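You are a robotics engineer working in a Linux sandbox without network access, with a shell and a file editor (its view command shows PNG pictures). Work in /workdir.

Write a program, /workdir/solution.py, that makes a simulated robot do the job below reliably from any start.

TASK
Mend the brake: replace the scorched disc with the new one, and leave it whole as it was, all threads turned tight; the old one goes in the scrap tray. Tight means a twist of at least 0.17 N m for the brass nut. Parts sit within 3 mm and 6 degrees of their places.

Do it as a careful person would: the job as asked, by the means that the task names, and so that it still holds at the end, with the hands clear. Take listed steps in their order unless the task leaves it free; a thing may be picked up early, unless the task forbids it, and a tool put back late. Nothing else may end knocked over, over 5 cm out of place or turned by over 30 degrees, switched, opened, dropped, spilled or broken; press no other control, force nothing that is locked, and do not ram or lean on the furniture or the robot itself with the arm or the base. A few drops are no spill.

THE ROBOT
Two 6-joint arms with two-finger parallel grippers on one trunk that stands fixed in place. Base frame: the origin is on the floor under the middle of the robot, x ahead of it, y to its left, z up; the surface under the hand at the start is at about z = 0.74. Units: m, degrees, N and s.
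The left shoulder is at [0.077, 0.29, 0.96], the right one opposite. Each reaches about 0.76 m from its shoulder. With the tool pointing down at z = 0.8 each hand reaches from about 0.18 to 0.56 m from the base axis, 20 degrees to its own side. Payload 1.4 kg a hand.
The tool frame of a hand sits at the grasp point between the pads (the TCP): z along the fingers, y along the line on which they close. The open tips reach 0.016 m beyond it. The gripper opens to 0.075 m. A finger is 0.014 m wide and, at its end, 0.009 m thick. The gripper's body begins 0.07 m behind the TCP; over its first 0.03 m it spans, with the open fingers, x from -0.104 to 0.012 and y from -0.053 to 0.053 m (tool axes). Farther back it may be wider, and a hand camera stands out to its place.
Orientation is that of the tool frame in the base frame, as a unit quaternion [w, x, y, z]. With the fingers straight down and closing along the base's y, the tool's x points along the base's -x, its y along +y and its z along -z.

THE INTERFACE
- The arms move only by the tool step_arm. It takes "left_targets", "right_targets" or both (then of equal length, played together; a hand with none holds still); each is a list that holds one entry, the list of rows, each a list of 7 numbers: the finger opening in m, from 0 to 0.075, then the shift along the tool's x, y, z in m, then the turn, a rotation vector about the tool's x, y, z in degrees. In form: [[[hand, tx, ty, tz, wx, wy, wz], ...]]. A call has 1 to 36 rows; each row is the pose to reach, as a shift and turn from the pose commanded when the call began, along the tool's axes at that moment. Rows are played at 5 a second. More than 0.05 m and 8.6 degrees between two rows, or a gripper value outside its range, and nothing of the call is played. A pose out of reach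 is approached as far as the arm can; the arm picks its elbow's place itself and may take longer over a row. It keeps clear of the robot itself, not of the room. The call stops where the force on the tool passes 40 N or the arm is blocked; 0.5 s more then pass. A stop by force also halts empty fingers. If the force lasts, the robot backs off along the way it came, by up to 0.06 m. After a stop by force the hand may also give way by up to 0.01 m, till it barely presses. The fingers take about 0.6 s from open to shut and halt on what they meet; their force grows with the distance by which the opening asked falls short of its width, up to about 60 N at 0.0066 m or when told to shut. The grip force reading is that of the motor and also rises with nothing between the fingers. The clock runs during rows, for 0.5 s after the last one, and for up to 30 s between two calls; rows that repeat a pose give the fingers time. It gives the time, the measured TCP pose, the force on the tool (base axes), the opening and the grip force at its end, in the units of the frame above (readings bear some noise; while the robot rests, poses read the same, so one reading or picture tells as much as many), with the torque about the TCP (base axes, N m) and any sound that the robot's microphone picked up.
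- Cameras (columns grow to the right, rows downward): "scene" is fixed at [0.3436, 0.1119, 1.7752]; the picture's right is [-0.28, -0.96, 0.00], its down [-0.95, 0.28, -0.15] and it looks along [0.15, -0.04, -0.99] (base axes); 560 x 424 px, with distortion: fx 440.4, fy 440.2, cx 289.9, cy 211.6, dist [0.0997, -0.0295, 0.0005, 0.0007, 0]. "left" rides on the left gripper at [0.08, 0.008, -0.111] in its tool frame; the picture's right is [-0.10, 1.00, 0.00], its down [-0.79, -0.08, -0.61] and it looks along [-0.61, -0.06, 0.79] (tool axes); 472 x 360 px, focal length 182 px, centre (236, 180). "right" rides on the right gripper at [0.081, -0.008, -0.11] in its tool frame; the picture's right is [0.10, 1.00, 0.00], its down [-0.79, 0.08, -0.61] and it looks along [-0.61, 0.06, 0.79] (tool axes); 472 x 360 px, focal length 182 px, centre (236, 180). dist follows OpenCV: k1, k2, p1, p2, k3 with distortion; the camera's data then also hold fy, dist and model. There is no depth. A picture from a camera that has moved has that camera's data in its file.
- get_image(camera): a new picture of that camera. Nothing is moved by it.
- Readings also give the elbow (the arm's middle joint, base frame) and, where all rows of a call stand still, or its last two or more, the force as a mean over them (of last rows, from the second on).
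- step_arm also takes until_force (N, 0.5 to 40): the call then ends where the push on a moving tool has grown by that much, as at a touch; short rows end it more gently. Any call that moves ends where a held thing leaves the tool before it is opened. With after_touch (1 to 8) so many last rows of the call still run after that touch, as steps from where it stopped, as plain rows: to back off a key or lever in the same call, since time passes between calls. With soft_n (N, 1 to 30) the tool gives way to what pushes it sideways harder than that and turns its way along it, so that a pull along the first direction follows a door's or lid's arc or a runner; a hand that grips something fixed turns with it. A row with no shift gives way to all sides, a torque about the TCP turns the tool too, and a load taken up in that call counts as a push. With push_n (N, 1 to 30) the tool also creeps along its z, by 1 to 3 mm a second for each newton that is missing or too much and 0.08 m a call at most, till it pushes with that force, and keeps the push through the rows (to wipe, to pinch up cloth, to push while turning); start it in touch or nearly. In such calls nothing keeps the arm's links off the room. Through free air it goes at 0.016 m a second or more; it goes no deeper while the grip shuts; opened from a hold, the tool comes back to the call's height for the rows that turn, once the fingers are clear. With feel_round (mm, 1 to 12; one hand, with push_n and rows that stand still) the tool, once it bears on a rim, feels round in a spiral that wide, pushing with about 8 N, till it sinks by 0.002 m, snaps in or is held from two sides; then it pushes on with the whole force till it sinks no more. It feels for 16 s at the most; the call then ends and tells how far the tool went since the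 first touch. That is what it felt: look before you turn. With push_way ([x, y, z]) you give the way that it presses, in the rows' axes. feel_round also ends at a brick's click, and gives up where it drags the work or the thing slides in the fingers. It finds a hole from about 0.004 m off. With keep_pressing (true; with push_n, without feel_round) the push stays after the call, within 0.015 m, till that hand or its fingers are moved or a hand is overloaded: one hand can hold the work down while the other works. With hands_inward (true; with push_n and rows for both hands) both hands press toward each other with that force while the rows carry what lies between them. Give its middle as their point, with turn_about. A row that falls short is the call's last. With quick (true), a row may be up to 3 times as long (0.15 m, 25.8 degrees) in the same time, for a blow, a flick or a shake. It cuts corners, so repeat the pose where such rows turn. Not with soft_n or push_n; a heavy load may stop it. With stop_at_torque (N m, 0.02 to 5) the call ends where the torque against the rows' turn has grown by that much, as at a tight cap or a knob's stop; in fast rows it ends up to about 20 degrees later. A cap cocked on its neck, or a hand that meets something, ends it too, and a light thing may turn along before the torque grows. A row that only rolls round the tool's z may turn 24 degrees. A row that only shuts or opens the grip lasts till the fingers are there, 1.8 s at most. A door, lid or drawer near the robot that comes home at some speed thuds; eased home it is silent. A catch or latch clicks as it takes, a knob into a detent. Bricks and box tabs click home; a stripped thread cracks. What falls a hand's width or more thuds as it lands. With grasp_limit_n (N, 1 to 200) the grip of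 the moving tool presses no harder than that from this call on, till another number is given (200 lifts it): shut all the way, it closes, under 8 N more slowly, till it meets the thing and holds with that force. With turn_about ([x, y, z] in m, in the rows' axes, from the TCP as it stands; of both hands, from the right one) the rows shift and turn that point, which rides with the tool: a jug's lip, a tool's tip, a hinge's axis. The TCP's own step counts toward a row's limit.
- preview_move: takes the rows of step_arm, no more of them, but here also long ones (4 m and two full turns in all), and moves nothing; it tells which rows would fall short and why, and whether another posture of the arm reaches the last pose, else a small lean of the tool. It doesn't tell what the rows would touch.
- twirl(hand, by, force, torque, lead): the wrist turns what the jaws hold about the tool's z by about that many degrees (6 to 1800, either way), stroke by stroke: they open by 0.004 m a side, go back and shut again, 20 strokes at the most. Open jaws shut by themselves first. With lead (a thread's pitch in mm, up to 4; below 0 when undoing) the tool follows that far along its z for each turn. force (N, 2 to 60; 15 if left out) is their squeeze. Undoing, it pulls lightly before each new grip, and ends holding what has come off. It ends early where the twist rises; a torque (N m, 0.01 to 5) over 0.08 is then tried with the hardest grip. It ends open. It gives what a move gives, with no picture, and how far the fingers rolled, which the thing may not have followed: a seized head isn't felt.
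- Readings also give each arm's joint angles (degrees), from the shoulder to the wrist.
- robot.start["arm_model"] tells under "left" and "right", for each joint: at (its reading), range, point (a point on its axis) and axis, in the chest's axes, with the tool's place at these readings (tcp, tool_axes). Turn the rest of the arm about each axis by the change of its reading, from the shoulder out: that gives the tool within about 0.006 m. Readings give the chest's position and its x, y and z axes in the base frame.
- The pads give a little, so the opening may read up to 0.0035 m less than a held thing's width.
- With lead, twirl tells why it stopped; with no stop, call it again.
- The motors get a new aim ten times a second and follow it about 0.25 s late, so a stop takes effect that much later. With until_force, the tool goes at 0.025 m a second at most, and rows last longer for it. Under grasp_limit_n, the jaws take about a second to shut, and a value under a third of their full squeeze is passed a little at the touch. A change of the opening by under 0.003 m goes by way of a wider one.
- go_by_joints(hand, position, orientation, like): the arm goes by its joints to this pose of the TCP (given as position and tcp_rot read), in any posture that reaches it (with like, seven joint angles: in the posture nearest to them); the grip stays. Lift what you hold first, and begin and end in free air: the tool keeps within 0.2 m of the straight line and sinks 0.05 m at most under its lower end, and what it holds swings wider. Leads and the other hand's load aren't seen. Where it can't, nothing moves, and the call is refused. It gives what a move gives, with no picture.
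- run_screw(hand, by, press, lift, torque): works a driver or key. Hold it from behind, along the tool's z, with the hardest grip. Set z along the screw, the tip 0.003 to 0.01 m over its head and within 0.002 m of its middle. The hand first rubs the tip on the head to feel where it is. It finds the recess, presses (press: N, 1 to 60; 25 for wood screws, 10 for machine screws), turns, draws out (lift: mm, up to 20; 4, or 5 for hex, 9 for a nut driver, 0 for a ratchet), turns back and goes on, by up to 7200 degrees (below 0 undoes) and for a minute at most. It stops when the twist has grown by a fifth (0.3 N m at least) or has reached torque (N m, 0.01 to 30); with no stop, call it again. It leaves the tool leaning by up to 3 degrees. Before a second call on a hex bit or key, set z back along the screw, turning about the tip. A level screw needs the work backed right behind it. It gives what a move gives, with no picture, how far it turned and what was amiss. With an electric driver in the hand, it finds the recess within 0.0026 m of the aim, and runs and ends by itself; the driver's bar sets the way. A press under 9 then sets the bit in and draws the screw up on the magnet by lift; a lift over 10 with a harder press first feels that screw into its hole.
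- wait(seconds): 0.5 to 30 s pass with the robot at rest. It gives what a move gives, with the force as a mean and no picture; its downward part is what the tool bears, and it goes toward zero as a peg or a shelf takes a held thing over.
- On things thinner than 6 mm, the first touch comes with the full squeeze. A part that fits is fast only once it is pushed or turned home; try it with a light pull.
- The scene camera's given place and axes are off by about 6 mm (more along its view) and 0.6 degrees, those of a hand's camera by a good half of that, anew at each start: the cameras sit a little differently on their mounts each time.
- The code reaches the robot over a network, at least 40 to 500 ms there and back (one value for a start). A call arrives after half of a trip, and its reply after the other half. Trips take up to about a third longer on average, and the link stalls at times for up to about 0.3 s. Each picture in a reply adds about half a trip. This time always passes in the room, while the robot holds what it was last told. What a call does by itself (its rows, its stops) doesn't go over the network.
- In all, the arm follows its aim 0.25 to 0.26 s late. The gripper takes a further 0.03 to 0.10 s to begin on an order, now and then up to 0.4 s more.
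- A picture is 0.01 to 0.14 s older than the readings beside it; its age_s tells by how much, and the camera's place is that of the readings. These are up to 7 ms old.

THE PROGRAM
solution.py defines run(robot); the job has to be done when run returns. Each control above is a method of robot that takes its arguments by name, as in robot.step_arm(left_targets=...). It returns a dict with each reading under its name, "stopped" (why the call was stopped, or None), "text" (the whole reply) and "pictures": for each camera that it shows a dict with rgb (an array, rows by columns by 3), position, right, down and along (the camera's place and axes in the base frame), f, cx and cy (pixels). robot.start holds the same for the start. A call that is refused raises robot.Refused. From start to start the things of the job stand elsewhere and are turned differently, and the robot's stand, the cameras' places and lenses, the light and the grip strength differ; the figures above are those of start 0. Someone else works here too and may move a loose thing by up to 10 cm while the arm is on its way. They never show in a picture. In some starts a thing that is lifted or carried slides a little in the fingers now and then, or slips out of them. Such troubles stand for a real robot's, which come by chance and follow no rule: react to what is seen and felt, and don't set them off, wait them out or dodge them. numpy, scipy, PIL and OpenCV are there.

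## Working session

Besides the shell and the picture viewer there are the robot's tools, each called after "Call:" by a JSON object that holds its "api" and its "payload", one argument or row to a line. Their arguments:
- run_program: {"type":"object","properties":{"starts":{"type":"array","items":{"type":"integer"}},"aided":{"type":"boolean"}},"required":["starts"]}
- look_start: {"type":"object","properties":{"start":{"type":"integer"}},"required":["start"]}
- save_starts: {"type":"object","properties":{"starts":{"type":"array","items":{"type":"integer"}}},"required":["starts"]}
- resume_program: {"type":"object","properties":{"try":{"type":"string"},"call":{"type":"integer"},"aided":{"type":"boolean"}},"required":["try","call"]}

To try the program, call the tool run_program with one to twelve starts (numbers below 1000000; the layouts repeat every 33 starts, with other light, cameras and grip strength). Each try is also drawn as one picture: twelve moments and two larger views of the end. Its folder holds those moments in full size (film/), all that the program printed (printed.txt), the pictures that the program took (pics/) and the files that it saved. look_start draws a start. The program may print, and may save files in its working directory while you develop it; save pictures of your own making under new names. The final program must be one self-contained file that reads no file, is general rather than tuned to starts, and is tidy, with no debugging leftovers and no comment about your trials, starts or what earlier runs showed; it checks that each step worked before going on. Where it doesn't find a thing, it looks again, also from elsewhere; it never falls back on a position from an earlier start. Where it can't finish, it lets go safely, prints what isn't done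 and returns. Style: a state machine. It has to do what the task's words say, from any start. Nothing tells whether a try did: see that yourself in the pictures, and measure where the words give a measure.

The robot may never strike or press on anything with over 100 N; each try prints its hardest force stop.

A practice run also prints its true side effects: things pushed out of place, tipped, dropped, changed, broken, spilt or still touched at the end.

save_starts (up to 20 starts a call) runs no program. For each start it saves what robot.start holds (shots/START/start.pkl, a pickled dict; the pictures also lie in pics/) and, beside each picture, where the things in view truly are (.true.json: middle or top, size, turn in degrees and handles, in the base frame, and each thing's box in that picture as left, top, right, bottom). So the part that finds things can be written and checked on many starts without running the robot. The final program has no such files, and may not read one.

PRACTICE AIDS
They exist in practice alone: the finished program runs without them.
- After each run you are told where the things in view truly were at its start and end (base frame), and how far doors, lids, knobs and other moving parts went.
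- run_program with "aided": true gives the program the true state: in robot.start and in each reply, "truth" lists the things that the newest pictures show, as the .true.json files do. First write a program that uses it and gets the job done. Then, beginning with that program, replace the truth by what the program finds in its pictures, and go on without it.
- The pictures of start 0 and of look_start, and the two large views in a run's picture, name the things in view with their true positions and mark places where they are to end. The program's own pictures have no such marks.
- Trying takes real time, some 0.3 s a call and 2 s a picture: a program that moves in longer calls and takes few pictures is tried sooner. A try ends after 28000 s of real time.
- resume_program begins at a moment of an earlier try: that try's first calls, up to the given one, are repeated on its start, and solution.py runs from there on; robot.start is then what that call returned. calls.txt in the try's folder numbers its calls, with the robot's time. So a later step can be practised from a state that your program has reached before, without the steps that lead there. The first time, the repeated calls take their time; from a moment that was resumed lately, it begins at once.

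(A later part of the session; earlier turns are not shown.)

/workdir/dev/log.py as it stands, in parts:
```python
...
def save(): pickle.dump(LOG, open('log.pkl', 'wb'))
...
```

```bash
cd /workdir && python3 -c "
from PIL import Image
im=Image.open('shots/0/pics/000_scene.png').crop((90,0,340,140)).resize((1250,700),Image.BICUBIC); im.save('pics/card.png')"; grep -h -A2 " pull " runs/010_start*/dev.txt | cut -c1-200 | head -90; grep -h "tighten\|turned" runs/010_start10/dev.txt | tail -32 | cut -c1-200
```

```text
91 pull t 267.4 p [483.1  11.8 825.6] [-1.7  0.5  5.4 -0.2  0.3  0.2] F [-5.5, 4.8, -0.1] M [-0.03, -0.01, -0.05] op 0.0002 30.1 lag [ 0.3  2.  -3.   1.8  0.9  0.4]
--
72 pull t 163.4 p [431.9 122.1 822.7] [-0.7  0.7  2.4  0.3  0.2 -0.2] F [0.6, 0.3, -3.2] M [-0.01, -0.06, -0.07] op 0.0232 22.7 lag [ 0.3 -1.6 -1.1  1.2 -0.7  0.7]
75 real 25
75 at t 170.2 p [436.1 128.2 820.9] [ 0.8  0.8  0.3  0.3 -0.   0.1] F [-3.4, 1.1, -0.3] M [-0.02, -0.01, 0.04] op 0.045 0.1 lag [ 0.3  1.  -0.7  0.6  0.3 -0.6]
--
79 pull t 178.0 p [432.  121.4 823.3] [-0.7 -0.1  2.7  0.1  0.3 -0.2] F [0.0, 1.3, -2.5] M [0.02, -0.04, -0.09] op 0.0229 22.9 lag [ 0.2 -1.7 -0.9  1.1 -0.6  0.7]
82 real 26
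82 at t 185.3 p [436.1 128.2 820.5] [ 0.7  0.7 -0.1  0.1 -0.2  0.2] F [-5.4, 3.3, 1.1] M [-0.04, -0.02, 0.06] op 0.0451 0.0 lag [ 0.3  1.1 -0.9  0.8  0.4 -0.6]
--
86 pull t 193.0 p [431.6 121.5 825.6] [-0.9 -0.2  5.  -0.2  0.4 -0.4] F [0.0, 1.2, -2.3] M [-0.02, -0.06, -0.05] op 0.0225 22.4 lag [-0.3 -1.4 -0.8  0.8 -0.3  1. ]
88    truth N 433 125 830 y19 t1
88 look q 0.65 surprise [ 0.   0.   0.6 -1.2  0.8 -0. ] B [453.3 160.6] 0.2 off [-0.7  0.7 -0.2 -0.3  1.  -0.7] local 0.3 play 0.11
--
99 pull t 211.8 p [436.9 129.6 822.5] [-1.3 -0.3 -6.7 -0.4  0.4 -0. ] F [-3.5, 0.8, -8.4] M [-0.07, -0.06, 0.05] op 0.0225 22.7 lag [-0.2 -1.7 -1.5  1.7  1.1 -0.4]
100    truth N 436 126 804 y179
101 ccw t 218.8 p [431.9 121.6 822.5]  F [-5.0, 2.8, -0.4] M [0.04, -0.07, -0.06] op 0.0225 22.2 lag [-0.2  1.2 -0.9  0.4 -1.1  0.7]
--
115 pull t 238.6 p [439.1 133.6 827.5] [ 0.7  2.9 -2.4  0.3  0.1 -0.1] F [5.2, -1.6, -1.4] M [-0.05, -0.03, -0.05] op 0.0225 22.2 lag [ 0.6 -1.5  0.8  0.8  0.3  0.9]
116    truth N 438 131 809 y179
116 === offset [4. 0. 0.]
--
128 pull t 258.4 p [437.  129.  822.5] [-1.7 -2.9 -7.8 -0.8  1.   0.5] F [2.0, 0.0, -7.4] M [-0.11, 0.08, 0.06] op 0.0225 22.9 lag [ 0.3 -2.2 -0.8  1.3  1.7 -0.9]
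129    truth 
130 ccw t 265.5 p [433.9 119.4 825.3]  F [-5.2, 3.1, -1.2] M [0.0, -0.07, -0.04] op 0.0225 22.4 lag [-0.3  1.4 -0.8  0.8 -0.9  0.4]
--
144 pull t 285.7 p [437.6 131.4 830. ] [-0.1  0.6 -0.5  0.1  0.1  0.2] F [0.3, 0.5, -3.4] M [0.06, -0.04, -0.06] op 0.0225 22.2 lag [ 0.3 -1.2 -0.8  0.7 -0.6  0.4]
145    truth N 436 130 812 y178 t2
145 === offset [0. 0. 0.]
--
155 pull t 307.7 p [435.9 129.  822.4] [-2.2 -2.3 -8.2 -0.7  0.5  0.2] F [0.8, -0.1, -8.3] M [-0.14, 0.0, 0.02] op 0.0225 22.8 lag [ 0.2 -1.8 -1.7  2.1  1.4 -0.8]
156    truth 
157 CHECKPOINT started
--
73 pull t 157.8 p [381.8 122.7 824.2] [-1.3  1.4  3.9  0.2  0.3 -0. ] F [-0.5, 0.4, -3.2] M [-0.1, -0.01, -0.01] op 0.0229 24.2 lag [-0.2 -1.4 -1.2  1.   0.5  0.7]
76 real 25
76 at t 164.7 p [387.2 127.9 820.1] [ 0.9  0.8 -0.5  0.2 -0.5  0.2] F [-3.5, 3.1, 0.0] M [-0.04, -0.03, 0.01] op 0.0451 0.0 lag [ 0.3  1.2 -1.1  1.1  0.1 -0.7]
--
80 pull t 172.1 p [381.1 121.9 824.8] [-1.8  0.6  4.2  0.2  0.5 -0.1] F [-0.4, 0.9, -2.2] M [-0.01, -0.05, -0.06] op 0.0228 23.3 lag [ 0.3 -1.5 -1.   0.8 -0.5  0.6]
83 real 25
83 at t 178.9 p [387.1 127.3 820.4] [ 1.1  0.2 -0.2  0.2 -0.5 -0. ] F [-3.4, 2.4, 0.5] M [-0.01, 0.01, 0.05] op 0.0449 0.1 lag [ 0.2  1.2 -0.9  1.   0.1 -0.6]
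--
87 pull t 186.5 p [382.6 121.6 825.7] [-0.4  0.6  5.1 -0.1  0.1 -0.3] F [-0.1, -0.1, -3.1] M [0.07, -0.08, -0.06] op 0.0227 24.6 lag [ 0.4 -1.3 -1.1  1.1 -0.4  0.9]
89    truth N 385 126 834 y20 t1
89 look q 0.59 surprise [ 0.  -0.   0.9 -1.1  1.2 -0. ] B [402.9 159. ] 0.3 off [-0.6  0.6 -0.4 -0.5  0.9 -1.3] local 0.8 play 0.15
--
162 pull t 344.0 p [380.7 191.9 826.5] [-2.1  1.5  6.3  0.1  0.2 -0.1] F [-0.6, 0.6, -2.5] M [-0.08, -0.02, -0.04] op 0.0227 24.0 lag [ 0.4 -0.9 -1.3  0.8  0.5  0.8]
164    truth N 386 194 836 y-18 t1
164 look q 0.52 surprise [ 0.   0.  -1.  -0.6 -0.   0. ] B [403.6 159.9] 0.4 off [-0.   0.8  0.5 -1.4  1.  -0.7] local -0.7 play 0.14
--
239 pull t 502.1 p [442.4 162.5 824.5] [ 0.4  1.3  4.3  0.1  0.4 -0. ] F [-0.1, 0.6, -2.9] M [-0.03, -0.02, -0.05] op 0.0228 24.1 lag [ 0.5 -1.7 -0.6  0.7  0.6  0.7]
242 real 24
242 at t 509.3 p [445.3 168.3 821.2] [ 1.   1.   0.6  0.3 -0.1  0. ] F [-5.8, 1.7, 0.5] M [-0.04, -0.06, 0.08] op 0.0448 0.2 lag [ 0.3  1.1 -0.7  0.6  0.3 -0.5]
--
246 pull t 516.8 p [441.1 162.4 824.9] [-0.7  0.5  4.3  0.1  0.4 -0.2] F [0.2, -0.1, -1.9] M [-0.03, -0.04, -0.03] op 0.0227 23.2 lag [ 0.3 -1.5 -0.9  0.8  0.6  0.8]
249 real 22
249 at t 524.0 p [443.7 168.8 820.3] [-0.3  0.7 -0.3  0.5 -0.1  0. ] F [-4.5, 1.1, 0.2] M [-0.07, -0.09, 0.05] op 0.0446 0.0 lag [ 0.2  1.1 -0.9  0.8  0.1 -0.6]
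--
253 pull t 531.8 p [442.2 160.8 826.6] [ 0.1 -0.4  6.  -0.2  0.6 -0.2] F [-0.1, 0.5, -2.4] M [-0.05, -0.02, 0.0] op 0.0001 34.1 lag [ 0.4 -1.7 -0.2  0.2  1.   0.8]
255    truth 
255 look q 0.52 surprise [ 0.   0.  -1.9 -2.4  0.2 -0. ] B [405.7 156. ] 8.1 off [ 0.6  0.2  0.1 -0.4  1.3 -0.2] local -1.7 play 0.13
--
72 pull t 183.1 p [431.5 172.1 824.3] [-1.5 -0.   4.   0.3  0.4  0.2] F [-0.3, -1.0, -2.9] M [0.05, -0.04, -0.05] op 0.0231 24.5 lag [-0.4 -1.6 -0.9  0.6 -0.7  0.2]
75 real 28
75 at t 190.6 p [435.8 179.9 819.5] [ 0.8  1.6 -1.1  0.4 -0.1 -0.2] F [-4.1, 2.7, -0.1] M [-0.04, 0.0, 0.03] op 0.0447 0.0 lag [ 0.3  1.  -0.8  0.7  0.2 -0.4]
--
79 pull t 199.4 p [433.  172.7 826.7] [0.2 0.4 6.1 0.  0.1 0.3] F [0.7, -0.4, -2.2] M [-0.05, -0.04, -0.01] op 0.023 24.4 lag [-0.2 -1.3 -0.8  0.7  0.6  0.3]
81    truth N 435 176 834 y-176 t1
81 look q 0.49 surprise [ 0.   0.   2.7 -5.   1.5 -0.1] B [451.8 204.2] 0.6 off [ 0.   1.1 -0.9 -0.5  0.3 -2.1] local 2.5 play 0.13
--
94 pull t 228.7 p [449.8 162.6 833.1] [  8.7 -17.4   4.6  -3.3  -2.   -0.8] F [2.4, -5.5, 5.2] M [0.05, 0.09, 0.11] op 0.0226 24.0 lag [-1.2 -0.9  1.6  2.6  3.  -0.6]
95    truth N 450 159 799 y-18 t21
95 === offset [2. 0. 0.]
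--
107 pull t 256.3 p [426.9 181.7 837.8] [-19.8  -5.9   9.7  -1.9   4.4  -1.5] F [-4.0, -10.8, 12.5] M [-0.33, -0.13, -0.16] op 0.0226 24.1 lag [-0.6  2.4  1.1 -6.2  3.6  2. ]
108    truth 
108 === offset [0. 2. 0.]
--
120 pull t 288.4 p [406.5 226.1 848.9] [-46.4  45.5  20.9  11.4  10.3   4.6] F [-1.4, 6.4, 17.7] M [0.05, -0.11, 0.19] op 0.0227 24.6 lag [  1.5   2.6   1.1 -15.1  -7.8  -5.1]
121    truth 
121 === offset [-3.5  0.   0. ]
--
133 pull t 316.4 p [406.9 204.9 848.9] [-42.4  23.1  21.    6.2   9.1   3. ] F [-8.4, 2.6, 19.7] M [0.01, -0.34, 0.12] op 0.0225 23.6 lag [ -0.2   3.4   0.5 -13.1  -3.4  -3.9]
134    truth 
134 === offset [ 0.  -3.5  0. ]
--
146 pull t 344.9 p [408.2 198.4 851.8] [-35.4  19.8  23.7   5.3   7.5   6.8] F [-9.9, 2.8, 19.2] M [-0.02, -0.31, 0.1] op 0.0229 24.5 lag [ -0.1   3.9  -0.5 -10.   -2.5  -7.6]
147    truth N 404 185 805 y-17 t73
147 === offset [0. 0. 0.]
--
56 turned 1640 t 125.8 p [432.5 123.4 818.1] [ 0.   1.9 -0.5  0.6 -0.2 -1.2] F [-5.6, 1.9, 0.1] M [0.05, -0.19, -0.1] op 0.0228 21.8 lag [-0.3  1.2 -1.2  1.2 -1.2  1.7]
61 turned 1840 t 137.6 p [432.8 123.2 820.7] [-0.1  1.7  1.5  0.3 -0.1 -0.9] F [-4.6, 2.4, 0.9] M [0.1, -0.08, -0.06] op 0.0231 22.7 lag [-0.2  1.4 -1.1  0.8 -0.9  1.5]
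66 turned 2040 t 149.8 p [432.6 122.7 820.1] [-0.1  1.1  0.4  0.2 -0.  -0.9] F [-4.3, 1.6, -0.3] M [0.03, -0.06, -0.07] op 0.0226 22.1 lag [-0.2  1.2 -1.   1.  -0.8  1.5]
71 turned 2240 t 162.0 p [432.7 122.6 820.6] [ 0.1  1.2  0.3  0.3  0.1 -0.9] F [-4.0, 1.7, 0.9] M [-0.01, -0.04, -0.07] op 0.0232 22.7 lag [-0.2  1.  -0.7  0.7 -0.8  1.5]
78 turned 2440 t 176.6 p [432.7 121.9 820.2] [ 0.1  0.3 -0.4  0.   0.1 -0.7] F [-5.0, 2.2, 0.1] M [0.02, -0.04, -0.02] op 0.0229 22.9 lag [-0.2  1.  -0.8  0.9 -0.6  1.3]
85 turned 2640 t 191.6 p [432.2 121.8 820.9] [-0.3  0.1  0.3  0.1 -0.2 -0.9] F [-4.3, 2.1, -0.2] M [0.03, -0.05, -0.05] op 0.0225 22.5 lag [-0.3  1.3 -1.2  1.2 -0.8  1.4]
163 turned 399 yaw -123.0 t 322.9 p [435.  127.1 818.4]  F [-4.3, 0.3, -1.1] M [-0.19, 0.04, 0.05] op 0.0226 28.9 lag [ 0.3  1.  -1.   1.3  1.7 -1.4]
168 turned 598 yaw -123.1 t 334.9 p [435.3 127.6 820.3]  F [-5.5, 3.2, -0.2] M [-0.16, -0.13, 0.08] op 0.0227 28.9 lag [ 0.3  1.2 -0.7  0.8  1.4 -1.4]
173 turned 797 yaw -123.2 t 346.9 p [435.4 128.  818.7]  F [-4.6, 2.3, 0.3] M [-0.11, -0.03, 0.09] op 0.0226 28.6 lag [ 0.2  1.  -0.6  0.8  1.3 -1.4]
178 turned 996 yaw -123.1 t 358.9 p [435.1 127.2 818.3]  F [-5.1, 0.9, -0.7] M [0.0, 0.17, 0.04] op 0.0228 29.3 lag [ 0.3  1.3 -1.1  1.3  1.7 -1.4]
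183 turned 1195 yaw -123.4 t 370.7 p [435.1 127.3 817.7]  F [-5.2, 0.9, 0.4] M [-0.13, -0.05, 0.06] op 0.0227 28.5 lag [ 0.3  0.9 -0.4  0.6  1.8 -1. ]
188 turned 1395 yaw -123.3 t 382.7 p [435.1 126.8 816.6]  F [-4.5, 1.5, -0.4] M [-0.12, -0.02, 0.08] op 0.0229 29.1 lag [ 0.2  1.3 -1.3  1.6  1.7 -1.2]
193 turned 1594 yaw -123.0 t 394.5 p [434.8 127.4 815.6]  F [-5.8, 2.1, -0.5] M [-0.19, -0.03, 0.09] op 0.0227 28.2 lag [ 0.3  1.1 -0.9  1.2  1.6 -1.5]
198 turned 1793 yaw -123.6 t 413.2 p [434.7 127.2 814.9]  F [-3.7, 2.3, 7.5] M [-0.22, -0.04, 0.04] op 0.0226 28.2 lag [ 0.3  2.9  1.   0.5  1.2 -0.9]
203 turned 1993 yaw -123.8 t 432.8 p [435.1 127.8 814.7]  F [-4.5, 1.2, 7.9] M [-0.23, -0.01, 0.05] op 0.0229 28.6 lag [ 0.3  2.7  1.2  0.2  1.3 -0.6]
208 turned 2193 yaw -123.5 t 451.2 p [434.4 126.8 814.9]  F [-2.7, 0.1, 7.8] M [-0.09, 0.14, 0.09] op 0.0226 29.0 lag [ 0.2  3.1  0.7  0.9  1.5 -1. ]
213 turned 2218 yaw 50.6 t 460.8 p [432.3 125.7 817.5]  F [-0.6, 0.9, 2.5] M [0.03, -0.01, -0.23] op 0.0232 29.5 lag [0. 0. 0. 0. 0. 0.]
215 tighten 1.5 t 462.3 p [431.  124.4 815.9] [-0.  -1.3 -0.7 -0.1 -0.1 -0.1] F [3.5, -1.6, 13.7] M [0.06, 0.16, 0.03] op 0.0232 29.4 lag [ 0.2  3.2  2.9 -0.5  1.2 -2.1]
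217 tighten 3.0 t 463.8 p [431.3 125.2 816.3] [ 0.3 -0.5 -0.3 -0.3 -0.3 -0.3] F [3.0, -2.6, 11.7] M [0.15, 0.15, 0.15] op 0.0232 28.8 lag [-0.3  2.3  2.6 -0.3  0.  -3.3]
219 tighten 4.5 t 465.4 p [431.3 125.2 815.2] [ 0.3 -0.6 -1.4 -0.1  0.3 -2. ] F [-3.9, 1.0, 12.3] M [0.09, -0.05, 0.17] op 0.0232 29.3 lag [-0.3  4.   1.7 -1.1  0.1 -3.1]
221 tighten 6.0 t 466.9 p [431.1 124.5 815.7] [ 0.1 -1.2 -0.9 -0.3 -0.1 -3.3] F [3.8, -1.8, 10.7] M [0.11, 0.1, 0.19] op 0.0232 28.9 lag [ 0.3  2.1  2.9 -0.6  0.1 -3.4]
223 tighten 7.5 t 468.5 p [430.8 124.6 815.5] [-0.2 -1.1 -1.1 -0.4 -0.4 -4.8] F [4.7, -2.4, 11.7] M [0.15, 0.13, 0.18] op 0.0232 30.2 lag [ 0.2  2.3  2.4 -0.   0.1 -3.4]
225 tighten 9.0 t 470.0 p [431.1 125.3 814.6] [ 0.1 -0.4 -2.  -0.3 -0.  -6.3] F [-3.2, 0.9, 11.7] M [0.13, 0.0, 0.17] op 0.0232 29.5 lag [-0.2  4.2  1.2  0.3  0.1 -3.2]
227 tighten 10.5 t 471.6 p [430.7 124.5 815.1] [-0.3 -1.3 -1.5 -0.4 -0.3 -7.5] F [3.0, -1.5, 10.9] M [0.13, 0.14, 0.14] op 0.0232 29.8 lag [ 0.2  2.2  2.5 -0.1  0.1 -3.6]
229 tighten 12.0 t 473.1 p [431.5 125.4 815.4] [ 0.5 -0.4 -1.2 -0.4 -0.3 -9.1] F [0.3, -2.0, 7.3] M [0.12, 0.13, 0.16] op 0.0232 29.6 lag [-0.2  2.2  1.  -0.2  0.  -3.4]
231 tighten 13.5 t 474.7 p [431.3 124.7 815.4] [  0.3  -1.   -1.3  -0.4  -0.3 -10.8] F [0.7, -0.5, 6.7] M [0.1, 0.16, 0.15] op 0.0232 28.8 lag [ 0.3  2.1  1.1 -0.2  0.1 -3.4]
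233 tighten 15.0 t 476.3 p [430.7 124.8 814.9] [ -0.3  -0.9  -1.7  -0.4  -0.7 -12.5] F [2.5, -1.9, 10.2] M [0.14, 0.16, 0.14] op 0.0232 28.5 lag [ 0.2  2.5  2.   0.7 -0.  -3.2]
235 tighten 16.5 t 477.8 p [430.9 125.7 814. ] [ -0.1  -0.1  -2.6  -0.3  -0.  -13.9] F [-2.0, -0.8, 11.0] M [0.13, 0.06, 0.16] op 0.0233 29.1 lag [-0.2  4.1  1.2  1.2  0.  -3.2]
237 tighten 18.0 t 479.4 p [430.7 124.8 814.4] [ -0.3  -1.   -2.2  -0.4  -0.3 -15. ] F [2.1, -1.1, 9.4] M [0.1, 0.14, 0.15] op 0.0233 28.8 lag [ 0.2  2.1  2.5  0.1 -0.1 -3.7]
239 tighten 19.5 t 480.9 p [431.4 125.9 814.6] [  0.4   0.2  -2.   -0.4  -0.3 -16.3] F [-0.1, -0.9, 5.2] M [0.13, 0.06, 0.2] op 0.0232 28.2 lag [-0.2  2.   1.   0.7 -0.1 -3.7]
241 tighten 21.0 t 482.4 p [431.3 125.1 814.8] [  0.3  -0.7  -1.8  -0.5  -0.3 -17.7] F [-0.4, 0.3, 6.2] M [0.11, 0.11, 0.24] op 0.0232 27.8 lag [ 0.3  2.   1.1 -0.1 -0.  -3.9]
243 tighten 22.5 t 484.0 p [431.  125.2 814.4] [ -0.   -0.5  -2.2  -0.4  -0.2 -19.4] F [2.8, -1.7, 8.8] M [0.12, 0.11, 0.24] op 0.0232 28.0 lag [ 0.3  2.   2.8 -0.1 -0.  -3.7]
```

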